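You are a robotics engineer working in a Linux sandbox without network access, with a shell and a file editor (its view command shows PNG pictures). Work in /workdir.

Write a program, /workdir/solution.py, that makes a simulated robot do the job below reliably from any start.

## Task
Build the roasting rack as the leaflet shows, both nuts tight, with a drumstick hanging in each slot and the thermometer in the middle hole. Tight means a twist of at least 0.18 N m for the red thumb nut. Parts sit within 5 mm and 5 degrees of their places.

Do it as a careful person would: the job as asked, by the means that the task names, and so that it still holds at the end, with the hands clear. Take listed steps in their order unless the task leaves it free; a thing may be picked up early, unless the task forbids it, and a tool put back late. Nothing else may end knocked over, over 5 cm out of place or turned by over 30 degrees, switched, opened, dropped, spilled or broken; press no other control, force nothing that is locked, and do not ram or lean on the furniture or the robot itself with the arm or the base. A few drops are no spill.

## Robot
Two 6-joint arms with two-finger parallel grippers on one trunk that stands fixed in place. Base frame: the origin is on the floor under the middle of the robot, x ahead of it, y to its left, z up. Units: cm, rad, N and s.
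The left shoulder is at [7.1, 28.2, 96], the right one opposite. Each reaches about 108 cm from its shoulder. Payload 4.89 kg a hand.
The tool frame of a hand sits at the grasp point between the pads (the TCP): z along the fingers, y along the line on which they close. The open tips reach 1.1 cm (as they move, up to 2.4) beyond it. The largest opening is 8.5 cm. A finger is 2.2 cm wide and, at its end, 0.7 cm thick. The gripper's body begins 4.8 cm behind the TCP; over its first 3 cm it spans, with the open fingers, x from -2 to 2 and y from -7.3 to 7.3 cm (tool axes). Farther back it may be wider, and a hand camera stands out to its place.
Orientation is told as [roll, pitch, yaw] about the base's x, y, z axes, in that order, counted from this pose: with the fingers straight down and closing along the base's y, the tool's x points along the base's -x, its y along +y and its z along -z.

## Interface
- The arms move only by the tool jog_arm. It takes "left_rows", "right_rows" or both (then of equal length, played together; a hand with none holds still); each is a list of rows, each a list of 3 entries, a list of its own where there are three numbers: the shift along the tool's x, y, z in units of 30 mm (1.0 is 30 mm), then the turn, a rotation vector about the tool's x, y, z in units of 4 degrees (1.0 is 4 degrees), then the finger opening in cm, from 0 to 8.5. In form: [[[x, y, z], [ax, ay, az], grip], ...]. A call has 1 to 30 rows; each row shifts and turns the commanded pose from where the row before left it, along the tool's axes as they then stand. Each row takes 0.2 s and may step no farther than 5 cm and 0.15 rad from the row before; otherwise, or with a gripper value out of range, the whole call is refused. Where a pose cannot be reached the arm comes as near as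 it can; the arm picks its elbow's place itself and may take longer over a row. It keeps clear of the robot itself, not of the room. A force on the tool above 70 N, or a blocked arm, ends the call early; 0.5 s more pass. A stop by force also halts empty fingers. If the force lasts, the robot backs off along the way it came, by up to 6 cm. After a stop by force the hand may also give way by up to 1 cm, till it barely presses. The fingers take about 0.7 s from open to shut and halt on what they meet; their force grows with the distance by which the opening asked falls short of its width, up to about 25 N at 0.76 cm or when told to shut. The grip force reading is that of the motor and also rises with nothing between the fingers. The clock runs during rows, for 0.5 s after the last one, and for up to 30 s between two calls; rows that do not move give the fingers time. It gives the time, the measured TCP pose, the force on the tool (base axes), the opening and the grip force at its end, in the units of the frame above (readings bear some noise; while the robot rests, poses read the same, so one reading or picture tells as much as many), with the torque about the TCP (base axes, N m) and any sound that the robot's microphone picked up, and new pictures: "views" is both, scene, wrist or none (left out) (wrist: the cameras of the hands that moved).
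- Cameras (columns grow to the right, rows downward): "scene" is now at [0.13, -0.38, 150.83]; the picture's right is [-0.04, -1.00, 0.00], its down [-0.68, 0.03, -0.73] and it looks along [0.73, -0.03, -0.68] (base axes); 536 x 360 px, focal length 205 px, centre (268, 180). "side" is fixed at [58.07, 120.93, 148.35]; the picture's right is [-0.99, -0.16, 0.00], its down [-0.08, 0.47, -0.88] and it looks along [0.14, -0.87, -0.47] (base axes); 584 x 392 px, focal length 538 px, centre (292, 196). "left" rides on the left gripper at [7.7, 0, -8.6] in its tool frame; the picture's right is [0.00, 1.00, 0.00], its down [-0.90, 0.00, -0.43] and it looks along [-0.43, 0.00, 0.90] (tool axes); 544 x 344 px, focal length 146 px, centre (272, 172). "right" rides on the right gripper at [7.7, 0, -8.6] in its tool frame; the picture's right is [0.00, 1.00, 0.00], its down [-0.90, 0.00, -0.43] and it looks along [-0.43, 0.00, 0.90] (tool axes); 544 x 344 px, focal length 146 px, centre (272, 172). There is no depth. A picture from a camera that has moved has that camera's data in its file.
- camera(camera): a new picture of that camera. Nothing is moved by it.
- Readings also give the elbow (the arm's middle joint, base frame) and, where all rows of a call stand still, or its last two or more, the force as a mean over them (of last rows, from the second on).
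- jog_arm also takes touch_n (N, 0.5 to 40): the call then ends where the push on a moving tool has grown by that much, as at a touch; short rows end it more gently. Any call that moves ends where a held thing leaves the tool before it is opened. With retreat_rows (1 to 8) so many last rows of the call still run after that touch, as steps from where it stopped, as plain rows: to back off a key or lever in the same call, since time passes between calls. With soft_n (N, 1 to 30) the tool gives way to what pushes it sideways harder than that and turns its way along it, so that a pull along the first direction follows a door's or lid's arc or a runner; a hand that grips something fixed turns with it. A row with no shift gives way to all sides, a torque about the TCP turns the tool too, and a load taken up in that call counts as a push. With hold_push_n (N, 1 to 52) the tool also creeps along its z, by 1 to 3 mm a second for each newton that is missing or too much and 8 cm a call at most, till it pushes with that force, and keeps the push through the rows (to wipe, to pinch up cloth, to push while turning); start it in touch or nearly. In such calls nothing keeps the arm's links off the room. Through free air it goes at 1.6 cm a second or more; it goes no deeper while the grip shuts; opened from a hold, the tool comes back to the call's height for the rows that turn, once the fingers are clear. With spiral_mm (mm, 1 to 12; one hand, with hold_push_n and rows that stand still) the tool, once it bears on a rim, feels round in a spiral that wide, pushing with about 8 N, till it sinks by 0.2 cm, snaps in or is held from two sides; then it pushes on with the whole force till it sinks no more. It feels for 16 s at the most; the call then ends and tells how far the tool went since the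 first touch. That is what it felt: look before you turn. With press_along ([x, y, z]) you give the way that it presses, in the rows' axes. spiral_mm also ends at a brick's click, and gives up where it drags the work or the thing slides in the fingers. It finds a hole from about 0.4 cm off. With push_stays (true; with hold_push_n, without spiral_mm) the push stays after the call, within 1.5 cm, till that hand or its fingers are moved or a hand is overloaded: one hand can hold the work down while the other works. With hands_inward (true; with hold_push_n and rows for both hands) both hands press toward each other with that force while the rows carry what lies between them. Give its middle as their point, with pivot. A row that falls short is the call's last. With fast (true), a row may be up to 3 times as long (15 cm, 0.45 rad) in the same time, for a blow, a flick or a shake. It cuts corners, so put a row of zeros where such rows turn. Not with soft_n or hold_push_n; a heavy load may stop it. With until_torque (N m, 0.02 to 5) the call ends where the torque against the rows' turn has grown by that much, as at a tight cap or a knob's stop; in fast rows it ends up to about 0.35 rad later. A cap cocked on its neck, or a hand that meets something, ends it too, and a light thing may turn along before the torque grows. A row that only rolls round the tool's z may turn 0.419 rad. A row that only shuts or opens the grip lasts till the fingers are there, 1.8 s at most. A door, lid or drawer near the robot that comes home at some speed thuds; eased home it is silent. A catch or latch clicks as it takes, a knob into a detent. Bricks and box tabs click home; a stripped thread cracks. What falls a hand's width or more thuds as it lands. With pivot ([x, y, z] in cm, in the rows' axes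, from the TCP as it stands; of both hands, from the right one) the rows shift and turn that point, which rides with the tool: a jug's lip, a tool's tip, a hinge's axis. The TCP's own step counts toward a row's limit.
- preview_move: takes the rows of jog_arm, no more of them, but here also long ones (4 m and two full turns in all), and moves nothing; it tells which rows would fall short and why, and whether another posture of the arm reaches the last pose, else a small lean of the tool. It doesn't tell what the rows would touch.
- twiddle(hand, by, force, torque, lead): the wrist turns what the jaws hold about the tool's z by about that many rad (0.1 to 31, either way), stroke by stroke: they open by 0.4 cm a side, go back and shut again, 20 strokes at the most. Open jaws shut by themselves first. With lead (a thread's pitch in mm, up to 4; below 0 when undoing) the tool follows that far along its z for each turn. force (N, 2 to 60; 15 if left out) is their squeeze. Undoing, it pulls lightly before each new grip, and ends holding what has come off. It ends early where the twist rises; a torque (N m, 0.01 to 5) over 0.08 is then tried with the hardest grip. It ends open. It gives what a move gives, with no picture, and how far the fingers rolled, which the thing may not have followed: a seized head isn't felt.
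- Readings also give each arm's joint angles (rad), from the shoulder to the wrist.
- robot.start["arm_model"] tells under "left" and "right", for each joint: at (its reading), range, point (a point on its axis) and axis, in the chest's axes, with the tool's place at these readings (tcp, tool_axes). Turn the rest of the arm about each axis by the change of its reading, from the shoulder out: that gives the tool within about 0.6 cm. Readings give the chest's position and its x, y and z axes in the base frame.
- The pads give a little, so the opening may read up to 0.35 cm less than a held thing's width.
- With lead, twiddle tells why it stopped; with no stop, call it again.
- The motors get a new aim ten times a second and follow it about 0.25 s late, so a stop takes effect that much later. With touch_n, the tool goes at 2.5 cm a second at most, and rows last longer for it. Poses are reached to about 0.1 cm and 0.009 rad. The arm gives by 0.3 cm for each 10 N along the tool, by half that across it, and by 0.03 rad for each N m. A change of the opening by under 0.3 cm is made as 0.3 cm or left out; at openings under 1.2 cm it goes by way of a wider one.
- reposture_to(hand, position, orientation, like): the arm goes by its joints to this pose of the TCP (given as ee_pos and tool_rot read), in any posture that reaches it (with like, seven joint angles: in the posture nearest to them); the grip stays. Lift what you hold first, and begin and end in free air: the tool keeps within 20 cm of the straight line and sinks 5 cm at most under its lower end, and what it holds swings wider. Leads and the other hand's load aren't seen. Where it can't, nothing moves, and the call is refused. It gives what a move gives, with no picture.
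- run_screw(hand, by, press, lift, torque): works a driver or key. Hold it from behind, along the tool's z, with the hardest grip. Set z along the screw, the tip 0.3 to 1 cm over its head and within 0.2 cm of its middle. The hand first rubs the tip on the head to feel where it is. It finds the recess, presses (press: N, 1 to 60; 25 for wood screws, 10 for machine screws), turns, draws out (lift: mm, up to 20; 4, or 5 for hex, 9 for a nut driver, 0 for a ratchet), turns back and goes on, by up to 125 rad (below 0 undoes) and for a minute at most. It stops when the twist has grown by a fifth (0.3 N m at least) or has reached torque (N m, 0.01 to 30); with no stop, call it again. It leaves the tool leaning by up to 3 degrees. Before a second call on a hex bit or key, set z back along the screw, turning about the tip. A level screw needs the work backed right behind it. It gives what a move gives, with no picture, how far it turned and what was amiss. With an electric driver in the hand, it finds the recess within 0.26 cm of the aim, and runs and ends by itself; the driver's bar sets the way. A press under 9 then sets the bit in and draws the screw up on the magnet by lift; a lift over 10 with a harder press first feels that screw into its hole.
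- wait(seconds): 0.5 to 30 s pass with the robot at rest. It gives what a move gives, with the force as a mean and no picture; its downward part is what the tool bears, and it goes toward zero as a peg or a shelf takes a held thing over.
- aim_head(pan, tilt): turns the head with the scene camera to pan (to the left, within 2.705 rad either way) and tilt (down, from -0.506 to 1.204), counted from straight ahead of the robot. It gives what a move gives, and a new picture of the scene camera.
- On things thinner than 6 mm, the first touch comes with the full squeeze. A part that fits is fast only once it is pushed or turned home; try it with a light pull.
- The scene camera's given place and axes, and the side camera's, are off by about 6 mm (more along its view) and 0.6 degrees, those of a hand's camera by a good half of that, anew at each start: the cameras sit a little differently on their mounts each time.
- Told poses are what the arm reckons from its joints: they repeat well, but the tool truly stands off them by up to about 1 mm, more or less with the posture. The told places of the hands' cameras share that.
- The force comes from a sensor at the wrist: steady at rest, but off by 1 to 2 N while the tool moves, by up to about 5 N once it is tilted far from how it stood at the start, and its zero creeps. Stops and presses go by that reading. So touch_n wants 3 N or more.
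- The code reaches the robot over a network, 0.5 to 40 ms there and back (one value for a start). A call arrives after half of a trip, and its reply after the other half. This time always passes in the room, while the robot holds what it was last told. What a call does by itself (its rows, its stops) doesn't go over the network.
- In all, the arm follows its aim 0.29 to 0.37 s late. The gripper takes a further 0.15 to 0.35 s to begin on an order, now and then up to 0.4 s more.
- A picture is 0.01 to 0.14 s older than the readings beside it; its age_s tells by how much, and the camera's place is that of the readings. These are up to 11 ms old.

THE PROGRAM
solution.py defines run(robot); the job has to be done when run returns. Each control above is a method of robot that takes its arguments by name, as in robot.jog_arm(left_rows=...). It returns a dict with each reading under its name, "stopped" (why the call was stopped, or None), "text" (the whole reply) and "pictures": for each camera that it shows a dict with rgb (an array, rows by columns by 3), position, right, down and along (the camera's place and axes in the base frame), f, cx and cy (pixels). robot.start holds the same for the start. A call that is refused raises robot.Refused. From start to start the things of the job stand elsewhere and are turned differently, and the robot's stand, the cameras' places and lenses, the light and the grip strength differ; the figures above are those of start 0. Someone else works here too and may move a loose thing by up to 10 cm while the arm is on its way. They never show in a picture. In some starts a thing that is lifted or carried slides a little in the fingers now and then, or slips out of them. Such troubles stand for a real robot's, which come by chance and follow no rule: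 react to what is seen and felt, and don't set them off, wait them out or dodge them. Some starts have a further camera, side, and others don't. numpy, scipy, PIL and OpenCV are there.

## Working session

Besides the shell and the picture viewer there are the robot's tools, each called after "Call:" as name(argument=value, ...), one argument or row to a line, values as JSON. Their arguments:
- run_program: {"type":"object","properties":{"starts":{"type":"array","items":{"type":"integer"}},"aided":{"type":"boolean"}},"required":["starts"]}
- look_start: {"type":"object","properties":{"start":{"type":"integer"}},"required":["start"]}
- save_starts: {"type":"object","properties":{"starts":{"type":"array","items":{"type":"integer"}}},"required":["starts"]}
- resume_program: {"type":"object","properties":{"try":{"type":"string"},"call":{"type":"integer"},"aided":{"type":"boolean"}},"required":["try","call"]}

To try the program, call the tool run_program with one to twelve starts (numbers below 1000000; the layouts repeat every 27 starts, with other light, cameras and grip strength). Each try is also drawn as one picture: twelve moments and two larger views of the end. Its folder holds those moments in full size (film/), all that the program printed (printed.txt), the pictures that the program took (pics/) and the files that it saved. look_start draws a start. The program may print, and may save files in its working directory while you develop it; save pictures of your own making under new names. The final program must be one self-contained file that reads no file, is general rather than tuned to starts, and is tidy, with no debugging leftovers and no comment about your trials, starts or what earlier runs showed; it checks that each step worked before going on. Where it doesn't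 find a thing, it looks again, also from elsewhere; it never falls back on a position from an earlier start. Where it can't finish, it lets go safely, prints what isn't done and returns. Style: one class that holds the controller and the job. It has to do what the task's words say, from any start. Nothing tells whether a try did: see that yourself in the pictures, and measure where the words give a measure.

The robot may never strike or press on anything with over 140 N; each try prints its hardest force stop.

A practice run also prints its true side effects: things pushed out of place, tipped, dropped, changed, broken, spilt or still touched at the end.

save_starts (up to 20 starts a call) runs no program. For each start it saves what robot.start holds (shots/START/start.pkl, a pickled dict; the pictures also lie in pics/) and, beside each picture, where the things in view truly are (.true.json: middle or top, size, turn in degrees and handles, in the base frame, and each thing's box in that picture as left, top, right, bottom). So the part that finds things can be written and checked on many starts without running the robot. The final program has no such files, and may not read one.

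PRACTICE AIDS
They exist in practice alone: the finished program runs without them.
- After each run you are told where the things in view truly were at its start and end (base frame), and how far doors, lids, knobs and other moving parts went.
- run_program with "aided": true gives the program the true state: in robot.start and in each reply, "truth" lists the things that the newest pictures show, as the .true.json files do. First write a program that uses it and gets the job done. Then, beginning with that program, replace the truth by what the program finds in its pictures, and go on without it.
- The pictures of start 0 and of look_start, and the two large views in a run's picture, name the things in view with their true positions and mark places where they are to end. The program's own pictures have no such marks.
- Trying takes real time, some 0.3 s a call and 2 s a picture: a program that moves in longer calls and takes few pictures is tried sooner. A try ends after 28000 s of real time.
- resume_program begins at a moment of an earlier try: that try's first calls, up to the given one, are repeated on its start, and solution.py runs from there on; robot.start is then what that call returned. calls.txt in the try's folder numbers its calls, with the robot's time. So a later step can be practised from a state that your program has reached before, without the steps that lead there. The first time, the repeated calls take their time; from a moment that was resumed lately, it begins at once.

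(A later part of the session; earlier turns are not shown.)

View /workdir/v/a.png

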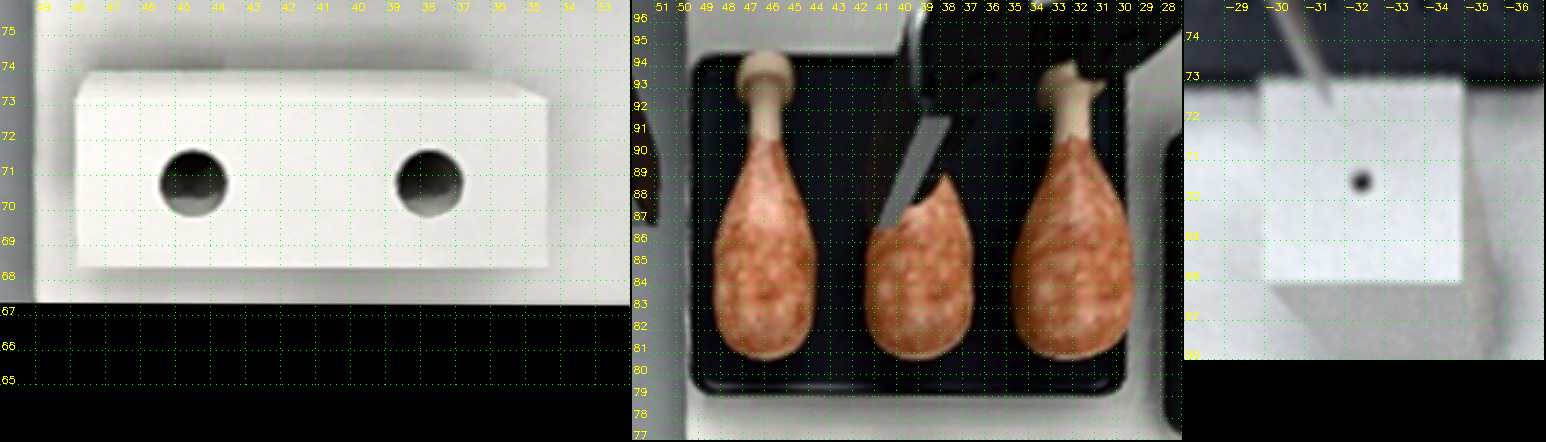

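```bash
cd /workdir; ls; ls src tools; cat src/a_geometry.py
```

```text
__pycache__
dev_collect.py
dev_survey.py
lib.py
pics
runs
shots
solution.py
src
start0
tools
v
src:
a_geometry.py
b_shapes.py
c_parts.py
d_vision.py

tools:
dv.py
logv.py
mont.py
summ.py
sv.py
vis.py
"""Builds the roasting rack: posts, rail, nuts, drumsticks and thermometer.

Parts are found by fitting their outlines to the hand cameras' pictures. One hand carries
a part while the other watches, so that the part and its seat are measured together.
"""
import itertools
from types import SimpleNamespace as Record

import cv2
import numpy as np
from numpy.linalg import inv, norm
from scipy.spatial.transform import Rotation

X, Y, Z = np.eye(3)
DOWNWARD = np.diag([-1.0, 1.0, -1.0])
GREY = np.array([0.33, 0.34, 0.33])
RED = np.array([1.0, -0.5, -0.5])


def unit(vector):
    return vector / np.maximum(norm(vector, axis=-1, keepdims=True), 1e-9)


def turn(axis, degrees):
    return Rotation.from_rotvec(np.radians(degrees) * unit(np.asarray(axis, float))).as_matrix()


def frame(origin=(0, 0, 0), axes=np.eye(3)):
    pose = np.eye(4)
    pose[:3, :3], pose[:3, 3] = axes, origin
    return pose


def at(pose, points=(0, 0, 0)):
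    return np.asarray(points, float) @ pose[:3, :3].T + pose[:3, 3]


def shifted(pose, shift):
    return frame(pose[:3, 3] + shift, pose[:3, :3])


def twist(vector):
    return frame(vector[:3], Rotation.from_rotvec(vector[3:]).as_matrix())


def grid(*spans):
    """All points of a grid; each span is (from, to, step) or one value."""
    lines = [np.arange(s[0], s[1] + 1e-6, s[2]) if np.ndim(s) else [float(s)] for s in spans]
    return np.stack(np.meshgrid(*lines, indexing="ij"), -1).reshape(-1, len(spans))


def aim(tilt=0.0, heading=0.0, spin=0.0):
    """Tool axes: fingers down, spun about the vertical, then tilted toward the heading."""
    return turn(Z, heading) @ turn(Y, -tilt) @ turn(Z, spin) @ DOWNWARD


def swing(start, end):
    """The shortest turn from one pose to another, as a rotation vector in the first one's axes."""
    return Rotation.from_matrix(start[:3, :3].T @ end[:3, :3]).as_rotvec()


def between(start, end, step, angle, windings=0):
    """Poses on the straight way from start to end, with whole extra turns about the tool's z."""
    shift, rotation = at(end) - at(start), swing(start, end)
    whole = norm(rotation + 2 * np.pi * windings * Z) + abs(windings) * norm(rotation[:2])
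    count = int(np.ceil(max(norm(shift) / step, whole / angle, 1)))
    share = np.arange(1, count + 1)[:, None] / count
    poses = np.tile(np.eye(4), (count, 1, 1))
    poses[:, :3, 3] = at(start) + share * shift
    turns = Rotation.from_rotvec(share * rotation) * Rotation.from_rotvec(share * 2 * np.pi * windings * Z)
    poses[:, :3, :3] = start[:3, :3] @ turns.as_matrix()
    return poses


def lean(pose):
    """The angle between a pose's z and the vertical, in degrees."""
    return np.degrees(np.arccos(np.clip(pose[2, 2], -1, 1)))


def levelled(pose):
    return frame(at(pose), turn(Z, np.degrees(np.arctan2(-pose[0, 1], pose[1, 1]))))


# Solids are rounded boxes, one to a row: middle, axes, half sizes, radius.

def box(middle, half=(0, 0, 0), radius=0.0):
    return np.r_[middle, np.eye(3).ravel(), half, radius][None]


def placed(solids, pose):
    axes = pose[:3, :3] @ solids[:, 3:12].reshape(-1, 3, 3)
    return np.column_stack([at(pose, solids[:, :3]), axes.reshape(-1, 9), solids[:, 12:]])


def as_solids(balls):
    return np.column_stack([balls[:, :3], np.tile(box((0, 0, 0))[0, 3:15], (len(balls), 1)), balls[:, 3]])


def as_balls(solids):
    balls = []
    for solid in solids:
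        inner = max(solid[12:15].min(), 0.5)
        lines = [np.linspace(-h, h, int(np.ceil(2 * h / 1.3)) + 1) for h in np.maximum(solid[12:15] - inner, 0)]
        points = np.array(list(itertools.product(*lines))) @ solid[3:12].reshape(3, 3).T + solid[:3]
        balls.append(np.column_stack([points, np.full(len(points), solid[15] + inner * solid[12:15].all())]))
    return np.vstack(balls)


def in_solids(points, solids):
    axes = solids[:, 3:12].reshape(-1, 3, 3)
    local = (points @ axes.transpose(1, 0, 2).reshape(3, -1)).reshape(points.shape[:-1] + (-1, 3))
    return local - np.einsum("mi,mij->mj", solids[:, :3], axes)


def clearance(balls, solids):
    """The least distance from a set of balls (middle, radius) to the solids."""
    beyond = np.abs(in_solids(balls[..., :3], solids)) - solids[:, 12:15]
    distance = norm(np.maximum(beyond, 0), axis=-1) + np.minimum(beyond.max(-1), 0) - solids[:, 15]
    return (distance.min(-1) - balls[..., 3]).min(-1)


def hidden(eye, points, solids):
    """Which points the solids hide from the eye."""
    start = in_solids(eye, solids)
    way = in_solids(points + 0.45 * unit(eye - points), solids) - start + 1e-9
    half = solids[:, 12:15] + 0.85 * solids[:, 15:]
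    first, second = (-half - start) / way, (half - start) / way
    enter, leave = np.minimum(first, second).max(-1), np.maximum(first, second).min(-1)
    return ((enter < leave) & (enter < 1) & (enter > 0)).any(-1)


# The robot's build.

SIDE = {"left": 1, "right": -1}
OTHER = {"left": "right", "right": "left"}
UPPER_ARM, FOREARM, WRIST_OFFSET, WRIST_LINK, HAND_LENGTH = 42.5, 39.2, 13.4, 10.0, 24.2
ROLL_LIMIT = 2.94
CAMERA = frame((7.7, 0, -8.6), turn(Y, -25.5) @ turn(Z, 90))


def finger_reach(gap):
    """How far the finger tips stand beyond the TCP."""
    return 2.4 - 1.3 * (gap / 8.5) ** 2.5


def hand_balls(gap):
    inner, tip = gap / 2, finger_reach(gap)
    finger = [(x, inner + 0.35, tip - back, 0.36) for x in (-0.75, 0, 0.75) for back in (0.36, 1.1, 1.9, 2.7, 3.4)]
    finger += [(0, inner + 0.8, tip - back, 0.5) for back in (1.4, 2.3, 3.2)]
    finger += [(0, inner + 2.5, tip - 5.0, 0.9), (0, 4.3 + 0.5 * inner, tip - 6.8, 0.9),
               (0, 5.4 + 0.2 * inner, -7.0, 1.0), (0, 4.0, -8.2, 1.3), (0, 1.5, -6.9, 2.0)]
    finger += [(x, y, z, 0.9) for x in (-1.05, 1.05)
               for y, z in ((inner + 0.9, tip - 4.4), (0.6 * inner + 1.1, tip - 6.2))]
    body = [(0, 0, -z, 4.3) for z in (12, 15, 18, 21, 24, 27)]
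    body += [(-4.6, 0, -9.5, 2.3), (8.2, 0, -9.7, 2.1), (5.3, 0, -11.3, 1.2)]
    return np.vstack([finger, np.multiply(finger, (1, -1, 1, 1)), body])


def posture(hand, poses):
    """For each pose of the tool: the reach to spare, the wrist's roll and balls round the arm."""
    base = np.array([6.0, 42.0 * SIDE[hand], 96.0])
    along = poses[:, :3, 2]
    wrist = poses[:, :3, 3] - HAND_LENGTH * along - base
    bearing = np.arctan2(wrist[:, 1], wrist[:, 0]) + SIDE[hand] * np.arcsin(
        WRIST_OFFSET / np.maximum(norm(wrist[:, :2], axis=1), WRIST_OFFSET))
    ahead = np.stack([np.cos(bearing), np.sin(bearing), 0 * bearing], 1)
    left = np.cross(Z, ahead)
    link = unit(np.cross(along, left))
    hub = wrist - WRIST_LINK * link
    end = hub - left * np.sum(hub * left, 1, keepdims=True)
    span = norm(end, axis=1)
    bend = np.arccos(np.clip((span ** 2 + UPPER_ARM ** 2 - FOREARM ** 2) / (2 * span * UPPER_ARM), -1, 1))
    rise = (np.arctan2(end[:, 2], np.sum(end * ahead, 1)) + bend)[:, None]
    elbow = UPPER_ARM * (np.cos(rise) * ahead + np.sin(rise) * Z)
    inward = -SIDE[hand] * left
    chain = [(wrist, 5.0), ((wrist + hub) / 2, 5.0), (hub, 5.5), ((hub + end) / 2, 5.5), (end, 6.3),
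             (end - 3 * inward, 5.5), (elbow, 7.0), (elbow + 13.8 * inward, 7.0)]
    chain += [(end + k * (elbow - end) / 6, 5.0) for k in range(1, 6)]
    balls = np.stack([np.column_stack([base + p, np.full(len(p), r)]) for p, r in chain], 1)
    spare = np.where(np.abs(np.sum(along * left, 1)) < 0.93, UPPER_ARM + FOREARM - span, -1)
    roll = np.arctan2(np.sum(link * poses[:, :3, 1], 1), -np.sum(link * poses[:, :3, 0], 1))
    return spare, roll, balls


def carried(balls, poses):
    middles = balls[:, :3] @ poses[:, :3, :3].transpose(0, 2, 1) + poses[:, None, :3, 3]
    return np.concatenate([middles, np.broadcast_to(balls[:, 3:], middles.shape[:2] + (1,))], -1)


def sighting(target, axes, distance, right=0.0, up=8.0):
    """The pose of the tool whose camera sees the target from this far, so many degrees off centre."""
    seen = unit(np.array([np.tan(np.radians(right)), -np.tan(np.radians(up)), 1]))
    return frame(target - axes @ at(CAMERA, distance * seen), axes)
```

```bash
cd /workdir; cat src/b_shapes.py src/c_parts.py
```

```text
# An outline is an array with a row for each sample of an edge: its place, its direction,
# the way outward, and a tint. The tint is the colour in which the inside exceeds the
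# outside; zero accepts any contrast.

def samples(points, along, outward, tint=(0, 0, 0)):
    return np.hstack([np.broadcast_to(np.asarray(a, float), np.shape(points))
                      for a in (points, along, outward, tint)]).reshape(-1, 12)


def line(a, b, outward, step, tint=(0, 0, 0)):
    a, b = np.asarray(a, float), np.asarray(b, float)
    count = max(1, int(round(norm(b - a) / step)))
    share = (np.arange(count)[:, None] + 1.0) / (count + 1.0)
    return samples(a + share * (b - a), unit(b - a), outward, tint)


def circle(centre, radius, count, tint=(0, 0, 0)):
    angle = 2 * np.pi * (np.arange(count) + 0.5) / count
    outward = np.stack([np.cos(angle), np.sin(angle), 0 * angle], 1)
    return samples(centre + radius * outward, np.cross(Z, outward), outward, tint)


def rectangle(half_x, half_y, centre=(0, 0)):
    return np.array([(-1, -1), (1, -1), (1, 1), (-1, 1)]) * (half_x, half_y) + centre


def face(corners, height, step, tint=(0, 0, 0)):
    ring = np.column_stack([corners, np.full(len(corners), height)])
    return np.vstack([line(a, b, unit(np.cross(b - a, Z)), step, tint)
                      for a, b in zip(ring, np.roll(ring, -1, 0))])


def against_background(eye, rim, way):
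    """What belongs to the silhouette of an upper (way 1) or lower (way -1) rim."""
    side_seen = np.sum((eye - rim[:, :3]) * rim[:, 6:9], 1) > 0
    rim[:, 8] = way
    return rim[side_seen != (way * (eye[2] - rim[:, 2]) > 0)]


def prism(eye, corners, low, high, step, upright_step, tint=(0, 0, 0)):
    """The silhouette of an upright prism; its corners run anticlockwise."""
    edges = [against_background(eye, face(corners, z, step, tint), way) for z, way in ((high, 1), (low, -1))]
    ring = np.column_stack([corners, np.zeros(len(corners))])
    normals = unit(np.cross(np.roll(ring, -1, 0) - ring, Z))
    seen = np.sum((eye - ring) * normals, 1) > 0
    for k in np.flatnonzero(seen != np.roll(seen, 1)):
        edges.append(line(ring[k] + low * Z, ring[k] + high * Z, normals[k] + normals[k - 1], upright_step, tint))
    return np.vstack(edges)


def cylinder(eye, radius, low, high, step, tint=(0, 0, 0)):
    """The silhouette of an upright cylinder."""
    count = max(10, int(6.3 * radius / step))
    edges = [against_background(eye, circle(z * Z, radius, count, tint), way) for z, way in ((high, 1), (low, -1))]
    distance = np.hypot(eye[0], eye[1])
    if distance > 1.2 * radius:
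        for side in (-1, 1):
            outward = turn(Z, side * np.degrees(np.arccos(radius / distance))) @ unit(eye * (1, 1, 0))
            edges.append(line(radius * outward + low * Z, radius * outward + high * Z, outward, step, tint))
    return np.vstack(edges)


def lathe(eye, profile, step, tint=(0, 0, 0)):
    """The silhouette of a smooth body of revolution; the profile lists (height, radius)."""
    profile = np.asarray(profile, float)
    length = np.r_[0, np.cumsum(norm(np.diff(profile, axis=0), axis=1))]
    where = np.linspace(0, length[-1], int(length[-1] / 0.05))
    height, radius = (cv2.GaussianBlur(np.interp(where, length, c)[:, None], (1, 0), 0, sigmaY=3,
                                       borderType=cv2.BORDER_REPLICATE)[:, 0] for c in profile.T)
    out, up = unit(np.stack([np.gradient(height), -np.gradient(radius)], 1)).T
    cosine = (out * radius - up * (eye[2] - height)) / (out * np.hypot(eye[0], eye[1]) + 1e-9)
    edges, grazing = [np.zeros((0, 12))], np.abs(cosine) < 1
    for side in (-1, 1):
        angle = np.arctan2(eye[1], eye[0]) + side * np.arccos(cosine[grazing])
        radial = np.stack([np.cos(angle), np.sin(angle), 0 * angle], 1)
        points = radial * radius[grazing, None] + height[grazing, None] * Z
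        normals = radial * out[grazing, None] + up[grazing, None] * Z
        run = np.cumsum(norm(np.diff(points, axis=0, prepend=points[:1]), axis=1))
        keep = np.unique(run // step, return_index=True)[1]
        edges.append(samples(points, unit(np.cross(normals, eye - points)), normals, tint)[keep])
    return np.vstack(edges)


# The parts of the kit, in cm. Each outline is given in the part's own axes, with x away
# from the side marked FRONT and z up as the part stands in the finished rack.

BOARD, BOARD_THICKNESS = (18.5, 44.0), 1.4
TRAY = (8.0, 10.2, 1.5)
POST_SPAN = 18.62                   # from the rack's middle to a socket
SOCKET_DEPTH = 3.2
BOARD_LEVEL = -3.6                  # the pan's origin lies between the tops of its sockets
POST_SHOULDER, POST_LENGTH = 16.5, 17.6
RAIL_THICKNESS = 0.4
RAIL_FRONT, RAIL_BACK, RAIL_END = -2.97, 2.73, 20.2
SLOTS = (-14.1, -8.46, -2.82, 2.82, 8.46, 14.1)
SLOT_END = -0.5
PROBE_HOLE = np.array([1.62, 0.0, 0.0])
NUT_RADIUS, NUT_HEIGHT = 1.3, 1.6
DIAL_RADIUS, DIAL_HEIGHT, PROBE_LENGTH = 2.1, 1.3, 6.8
MEAT = ((-6.3, 0), (-6.2, 0.8), (-5.7, 1.55), (-5, 1.92), (-4, 2.1), (-2.7, 2.15), (-1.5, 2.05),
        (-0.5, 1.8), (0.5, 1.45), (1.5, 1.08), (2.8, 0.68))
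BONE = ((3.0, 0.64), (4.7, 0.64))
KNUCKLE = ((4.95, 0.9), (5.1, 1.13), (5.5, 1.15), (6.0, 0.85), (6.25, 0.4), (6.3, 0))
MEAT_TINT = np.array([0.9, -0.45, -0.45])


def socket_outline(eye, y=0.0):
    return face(rectangle(1.46, 1.46, (0, y)), 0, 0.25, GREY)


def sockets_outline(eye):
    return np.vstack([socket_outline(eye, y) for y in (-POST_SPAN, POST_SPAN)])


def pan_outline(eye):
    walls = prism(eye, rectangle(7.45, 20.9, (0.3, 0)), BOARD_LEVEL, -1.9, 1.5, 9, -GREY)
    return np.vstack([walls[(np.abs(walls[:, 0]) < 6) | (np.abs(walls[:, 1]) < 19)], sockets_outline(eye)[::3]])


def board_outline(eye):
    return face(rectangle(*BOARD), 0, 2.5, GREY)


def tray_outline(eye):
    return prism(eye, rectangle(*TRAY[:2]), 0, TRAY[2], 1.2, 9, -GREY)


def post_outline(eye):
    """The origin is the middle of the foot."""
    stud = cylinder(eye, 0.27, POST_SHOULDER + 0.2, POST_LENGTH, 0.25)
    return np.vstack([prism(eye, rectangle(0.7, 0.7), 0, POST_SHOULDER, 0.22, 0.7),
                      stud[stud[:, 2] > POST_SHOULDER + 0.3]])


def standing_post_outline(eye):
    outline = post_outline(eye)
    return outline[outline[:, 2] > 4.3]


def rail_outline(eye):
    """The origin is on the top face, midway between the holes for the studs."""
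    corners = [(RAIL_FRONT, -RAIL_END), (RAIL_BACK, -RAIL_END), (RAIL_BACK, RAIL_END), (RAIL_FRONT, RAIL_END)]
    for y in SLOTS[::-1]:
        corners += [(RAIL_FRONT, y + 1.1), (RAIL_FRONT + 0.6, y + 0.7), (SLOT_END, y + 0.7),
                    (SLOT_END, y - 0.7), (RAIL_FRONT + 0.6, y - 0.7), (RAIL_FRONT, y - 1.1)]
    rim = face(np.array(corners), 0, 0.5)
    rim = rim[(np.abs(rim[:, 4]) < 0.9) | (np.arange(len(rim)) % 2 == 0)]
    walls = rim[np.sum((eye - rim[:, :3]) * rim[:, 6:9], 1) > 0]
    walls[:, 2] = -RAIL_THICKNESS
    holes = [circle(y * Y, 0.4, 12) for y in (-POST_SPAN, POST_SPAN)] + [circle(PROBE_HOLE, 0.35, 10)]
    return np.vstack([rim, walls] + holes)


def rack_outline(eye):
    """The rail with its posts, in the rail's axes."""
    outlines = [rail_outline(eye)]
    for y in (-POST_SPAN, POST_SPAN):
        foot = np.array([0, y, -POST_SHOULDER - RAIL_THICKNESS])
        post = standing_post_outline(eye - foot)
        post[:, :3] += foot
        outlines.append(post[(post[:, 2] < -0.5) & ~hidden(eye, post[:, :3], SOLIDS["rail"])])
    return np.vstack(outlines)


def nut_outline(eye):
    """The origin is the middle of the underside."""
    hole = circle(Z * NUT_HEIGHT * (eye[2] > 0), 0.28, 8, -GREY)
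    return np.vstack([cylinder(eye, NUT_RADIUS, 0, NUT_HEIGHT, 0.3, RED), hole])


def drumstick_outline(eye):
    return np.vstack([lathe(eye, MEAT, 0.4, MEAT_TINT), lathe(eye, BONE, 0.4), lathe(eye, KNUCKLE, 0.3)])


def dial_outline(eye):
    """The origin is the middle of the dial's underside."""
    body = cylinder(eye, DIAL_RADIUS, 0, DIAL_HEIGHT, 0.35)
    if eye[2] < DIAL_HEIGHT:
        return body
    return np.vstack([body[body[:, 2] < DIAL_HEIGHT], circle(DIAL_HEIGHT * Z, DIAL_RADIUS, 36)])


def thermometer_outline(eye):
    probe = cylinder(eye, 0.2, -PROBE_LENGTH, 0, 0.25)
    rise = eye - probe[:, :3]
    beside_dial = norm(probe[:, :2] - rise[:, :2] * probe[:, 2:3] / rise[:, 2:], axis=1) > DIAL_RADIUS
    return np.vstack([dial_outline(eye), probe[beside_dial | (eye[2] < 0)]])


def dish(x, half_x, half_y, floor, height):
    walls = [box((x + s * (half_x - 0.3), 0, floor + height / 2), (0.3, half_y, height / 2)) for s in (-1, 1)]
    walls += [box((x, s * (half_y - 0.3), floor + height / 2), (half_x, 0.3, height / 2)) for s in (-1, 1)]
    return np.vstack(walls + [box((x, 0, floor), (half_x, half_y, 0.3))])


OUTLINES = {"pan": pan_outline, "board": board_outline, "tray": tray_outline, "post": post_outline,
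            "rail": rail_outline, "nut": nut_outline, "drumstick": drumstick_outline,
            "thermometer": thermometer_outline}
SOLIDS = {
    "pan": np.vstack([dish(0.3, 7.5, 21, BOARD_LEVEL, 1.7)]
                     + [box((0, y, -1.8), (1.45, 1.45, 1.75)) for y in (-POST_SPAN, POST_SPAN)]),
    "board": np.vstack([box((0, 0, -2), BOARD + (2,)), box((0, 0, -BOARD_THICKNESS - 20), (90, 150, 20)),
                        box((BOARD[0] + 13, 0, 10), (8, 24, 15))]),          # with the table and the leaflet
    "tray": dish(0, TRAY[0], TRAY[1], 0, TRAY[2]),
    "post": np.vstack([box((0, 0, 8.25), (0.7, 0.7, 8.25)), box((0, 0, 17), (0, 0, 0.35), 0.27)]),
    "post holder": box((0, 0, 1.6), (3.3, 3.6, 2.0)),
    "rail": box((-0.12, 0, -0.2), (2.85, RAIL_END, 0.2)),
    "rail rests": np.vstack([box((0, y, -1.1), (3, 0.6, 0.6)) for y in (-10.5, 10.5)]),
    "nut": box((0, 0, 0.8), (0.5, 0.5, 0.1), 0.7),
    "drumstick": np.vstack([box((0, 0, -3), (0, 0, 1.2), 2.1), box((0, 0, 0), radius=1.6),
                            box((0, 0, 3), (0, 0, 2), 0.7), box((0, 0, 5.5), radius=1.0)]),
    "thermometer": np.vstack([box((0, 0, 0.65), (1.3, 1.3, 0.05), 0.65), box((0, 0, -3.4), (0, 0, 3.2), 0.2)]),
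    "thermometer block": box((0, 0, -3.8), (2.3, 2.3, 3.7)),
}
```

```bash
cd /workdir; cat src/d_vision.py; cat tools/dv.py
```

```text
def project(view, points):
    local = (points - view.pose[:3, 3]) @ view.pose[:3, :3]
    depth = np.maximum(local[..., 2], 0.1)
    return view.centre + view.f * local[..., :2] / depth[..., None], depth


def cast(view, pixels, height):
    """Where the rays through these pixels meet a level plane."""
    flat = (np.asarray(pixels, float) - view.centre) / view.f
    rays = np.concatenate([flat, np.ones_like(flat[..., :1])], -1) @ view.pose[:3, :3].T
    return at(view.pose) + rays * (height - view.pose[2, 3]) / rays[..., 2:]


def read(image, pixels):
    flat = pixels.reshape(-1, 2).astype(np.float32)
    block = np.pad(flat, ((0, 1024 - len(flat) % 1024), (0, 0))).reshape(-1, 1024, 2)
    values = cv2.remap(image, block, None, cv2.INTER_LINEAR)
    return values.reshape((-1,) + image.shape[2:])[:len(flat)].reshape(pixels.shape[:-1] + image.shape[2:])


def draw(view, shape, pose, blockers=None):
    """The outline of a part as one view has it: places, pixels, outward normals, tints."""
    outline = shape(at(inv(pose), at(view.pose)))
    if blockers is not None:
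        outline = outline[~hidden(at(view.pose), at(pose, outline[:, :3]), np.vstack([blockers, view.other_arm]))]
    points = at(pose, outline[:, :3])
    pixels = project(view, points)[0]
    along, outward = (project(view, points + 0.01 * outline[:, k:k + 3] @ pose[:3, :3].T)[0] - pixels
                      for k in (3, 6))
    normals = unit(along[:, ::-1] * (1, -1))
    normals *= np.where(np.sum(normals * outward, 1) < 0, -1, 1)[:, None]
    return points, pixels, normals, outline[:, 9:]


def contrast(slope, tint):
    """The strength of an edge, from the colour's slope along its outward normal."""
    signed = np.maximum(-np.sum(slope * tint, -1), 0)
    return np.where(tint.any(-1), signed, np.sqrt(np.mean(slope ** 2, -1)))


def rate(views, shape, pose, shifts, blur=1.0, blockers=None):
    """How well the outline shows (0 to 1) with the part at each of these shifts."""
    total, count, everything = np.zeros(len(shifts)), np.zeros(len(shifts)), 0
    for view in views:
        if blur not in view.slopes:
            soft = cv2.GaussianBlur(view.rgb, (0, 0), blur)
            view.slopes[blur] = [cv2.Scharr(soft, -1, *d) * (blur / 32) for d in ((1, 0), (0, 1))]
        points, _, normals, tint = draw(view, shape, pose, blockers)
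        if not len(points):
            continue
        everything += len(points)
        nx, ny = normals[:, :1].astype(np.float32), normals[:, 1:].astype(np.float32)
        for first in range(0, len(shifts), 500):
            batch = slice(first, first + 500)
            pixels = project(view, points + shifts[batch, None])[0]
            gx, gy = (read(s, pixels) for s in view.slopes[blur])
            across = contrast(gx * nx + gy * ny, tint.astype(np.float32))
            edge = np.maximum(across - np.sqrt(np.mean((gx * ny - gy * nx) ** 2, -1)), 0)
            free = read(view.free, pixels)
            total[batch] += np.sum(free * edge / (edge + 0.03), 1)
            count[batch] += np.sum(free, 1)
    return total / np.maximum(count, 0.4 * everything + 1)


def edge_offsets(view, pixels, normals, tint, width):
    """For each sample, how far along its normal the likeliest edge lies, and its weight."""
    steps = np.arange(-2 * width - 1.5, 2 * width + 1.6, 0.5)
    spots = pixels[:, None] + steps[:, None] * normals[:, None]
    along = normals[:, None, ::-1] * (1, -1)
    colour = sum(read(view.rgb, spots + k * along) for k in (-1, 0, 1)) / 3
    strength = contrast(colour[:, 2:] - colour[:, :-2], tint[:, None])
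    before, here, after = strength[:, :-2], strength[:, 1:-1], strength[:, 2:]
    bend = np.minimum(before + after - 2 * here, -1e-9)
    place = steps[2:-2] + np.clip(0.25 * (before - after) / bend, -0.25, 0.25)
    firm = np.maximum(here - 0.008, 0)
    weight = ((here >= before) & (here > after)) * firm / (firm + 0.04) * np.exp(-0.5 * (place / width) ** 2)
    best = np.arange(len(pixels)), weight.argmax(1)
    return place[best], weight[best]


def fit(parts, views, widths=(3, 2, 2, 1.4, 1, 1, 0.7, 0.7), mount=None):
    """Moves each part (shape, pose, play) till its outline lies on the edges in the views.

    Play is how far the pose may be off along and about the axes of the part's hinge, in cm
    and degrees. Given a mount's play, the place of the views' camera is fitted as well, and
    its correction returned. Each part gets a support (0 to 1) that tells how well it shows.
    """
    plays = np.ravel([p.play for p in parts] + [np.zeros(6) if mount is None else mount])
    scale = np.maximum(plays, 1e-5) * np.tile([1, 1, 1] + [np.pi / 180] * 3, len(parts) + 1)
    starts, cameras = [p.pose for p in parts], [v.pose for v in views]
    state = np.zeros(len(scale))
    for width in widths:
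        normal, pull = np.diag(scale ** -2), -state / scale ** 2
        for k, part in enumerate(parts):
            found, wanted = 0.0, 0
            for view in views:
                points, pixels, normals, tint = draw(view, part.shape, part.pose, part.blockers)
                depth = project(view, points)[1]
                usable = (read(view.free, pixels) > 0.9) & (depth > 2)
                if usable.sum() < 3:
                    continue
                points, pixels, normals, tint, depth = (a[usable] for a in (points, pixels, normals, tint, depth))
                offset, weight = edge_offsets(view, pixels, normals, tint, width)
                found, wanted = found + weight.sum(), wanted + len(weight)
                lever = np.column_stack([view.f * normals, -np.sum(normals * (pixels - view.centre), 1)])
                slope = lever / depth[:, None] @ view.pose[:3, :3].T
                rows = np.zeros((len(points), len(scale)))
                for column, pose, sign in ((6 * k, part.pose @ part.hinge, 1), (6 * len(parts), view.pose, -1)):
                    rows[:, column:column + 3] = sign * slope @ pose[:3, :3]
                    rows[:, column + 3:column + 6] = sign * np.cross(points - at(pose), slope) @ pose[:3, :3]
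                weight = weight / (1 + weight.sum() / 40) / (0.3 * max(width, 1)) ** 2
                normal += rows.T @ (rows * weight[:, None])
                pull += rows.T @ (weight * offset)
            part.support = found / max(wanted, 12)
        state += np.linalg.solve(normal, pull)
        for k, part in enumerate(parts):
            part.pose = starts[k] @ part.hinge @ twist(state[6 * k:6 * k + 6]) @ inv(part.hinge)
        for view, camera in zip(views, cameras):
            view.pose = camera @ twist(state[-6:])
    return twist(state[-6:])


def mask_fingers(view, tool, gap):
    inner, tip = gap / 2 - 0.1, finger_reach(gap) + 0.1
    finger = np.array([(1.1, inner, tip), (1.1, inner + 1, tip), (1.1, inner + 1.5, tip - 0.8),
                       (1.1, inner + 1.6, tip - 3.5), (1.1, inner + 3.3, tip - 4.1), (1.1, inner + 3.7, tip - 5),
                       (1.1, 7.7, -7.5), (1.1, 0, -7.5), (1.1, 0, -4.8), (1.1, 0.6 * inner - 0.2, -4.8),
                       (-1.1, inner, tip - 4), (-1.1, inner, tip)])
    for side in (-1, 1):
        corners = project(view, at(tool, finger * (1, side, 1)))[0]
        cv2.fillPoly(view.free, [np.round(corners).astype(np.int32)], 0)
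"offline helpers for the vision core"
import sys,glob,pickle,numpy as np,cv2
from PIL import Image
for _f in sorted(glob.glob('/workdir/src/[a-d]_*.py')): exec(compile(open(_f).read(),_f,'exec'))
def mkview(p,mount=np.eye(4)):
    rgb=cv2.GaussianBlur(p['rgb'].astype(np.float32)/255,(0,0),.6)
    free=np.zeros(rgb.shape[:2],np.float32); free[3:-3,3:-3]=1
    v=Record(rgb=rgb,raw=p['rgb'],f=p['f'],centre=np.array([p['cx'],p['cy']])-.5,slopes={},free=free,
      pose=frame(p['position'],np.column_stack([p['right'],p['down'],p['along']]))@mount,p=p)
    U,_,Vt=np.linalg.svd(v.pose[:3,:3]); v.pose[:3,:3]=U@Vt
    if 'tcp' in p:
        v.tool=frame(*p['tcp'])
        if 'mask_fingers' in globals(): mask_fingers(v,v.tool,p['gap'])
    return v
def overlay(v,parts,s=4,box=None,pad=12):
    px=[draw(v,p.shape,p.pose)[1] for p in parts]; a=np.vstack(px) if px else None
    H,W=v.raw.shape[:2]
    l,t,r,b=box or (int(np.clip(a[:,0].min()-pad,0,W-20)),int(np.clip(a[:,1].min()-pad,0,H-20)),int(np.clip(a[:,0].max()+pad,20,W)),int(np.clip(a[:,1].max()+pad,20,H)))
    if s>20: s=max(1,min(10,int(s/max(r-l,b-t))))
    im=cv2.resize(v.raw[t:b,l:r],None,fx=s,fy=s,interpolation=cv2.INTER_CUBIC)
    for a in px:
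        for q,f in zip(a,read(v.free,a)):
            cv2.circle(im,tuple(np.round(np.clip((q-(l,t)+.5)*s-.5,-9999,9999)).astype(int).tolist()),1 if s>1 else 0,(0,255,0) if f>.9 else (255,0,255),-1)
    return im
def save(path,ims,cols=1):
    rows=[]
    for k in range(0,len(ims),cols):
        r=ims[k:k+cols]; h=max(i.shape[0] for i in r)
        rows.append(np.hstack([np.pad(i,((0,h-i.shape[0]),(0,2),(0,0))) for i in r]))
    w=max(i.shape[1] for i in rows)
    Image.fromarray(np.vstack([np.pad(i,((0,2),(0,w-i.shape[1]),(0,0))) for i in rows])).save(path)
def loadlog(s): return pickle.load(open('/workdir/runs/012_start%d/log.pkl'%s,'rb'))
def rv(T): return np.r_[T[:3,3],np.degrees(Rotation.from_matrix(T[:3,:3]).as_rotvec())]
np.set_printoptions(precision=2,suppress=True,linewidth=150)
def plane(v,T,ar,br,s,g=1):
    "picture of plane T (cols along x axis, rows along y axis)"
    u=np.arange(ar[0],ar[1],np.sign(ar[1]-ar[0])/s); w=np.arange(br[0],br[1],np.sign(br[1]-br[0])/s)
    P=at(T,np.stack([*np.meshgrid(u,w),np.zeros((len(w),len(u)))],-1)); px=project(v,P)[0].astype(np.float32)
    im=cv2.remap(v.raw,px,None,cv2.INTER_CUBIC).copy()
    if g:
        for k in np.arange(np.ceil(min(ar)/g)*g,max(ar),g):
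            x=min(int(round(abs(k-ar[0])*s)),im.shape[1]-1); im[::6,x]=(0,255,0); cv2.putText(im,'%g'%k,(x+1,10),0,.35,(255,255,0))
        for k in np.arange(np.ceil(min(br)/g)*g,max(br),g):
            y=min(int(round(abs(k-br[0])*s)),im.shape[0]-1); im[y,::6]=(0,255,0); cv2.putText(im,'%g'%k,(1,y-1),0,.35,(255,255,0))
    return im
```

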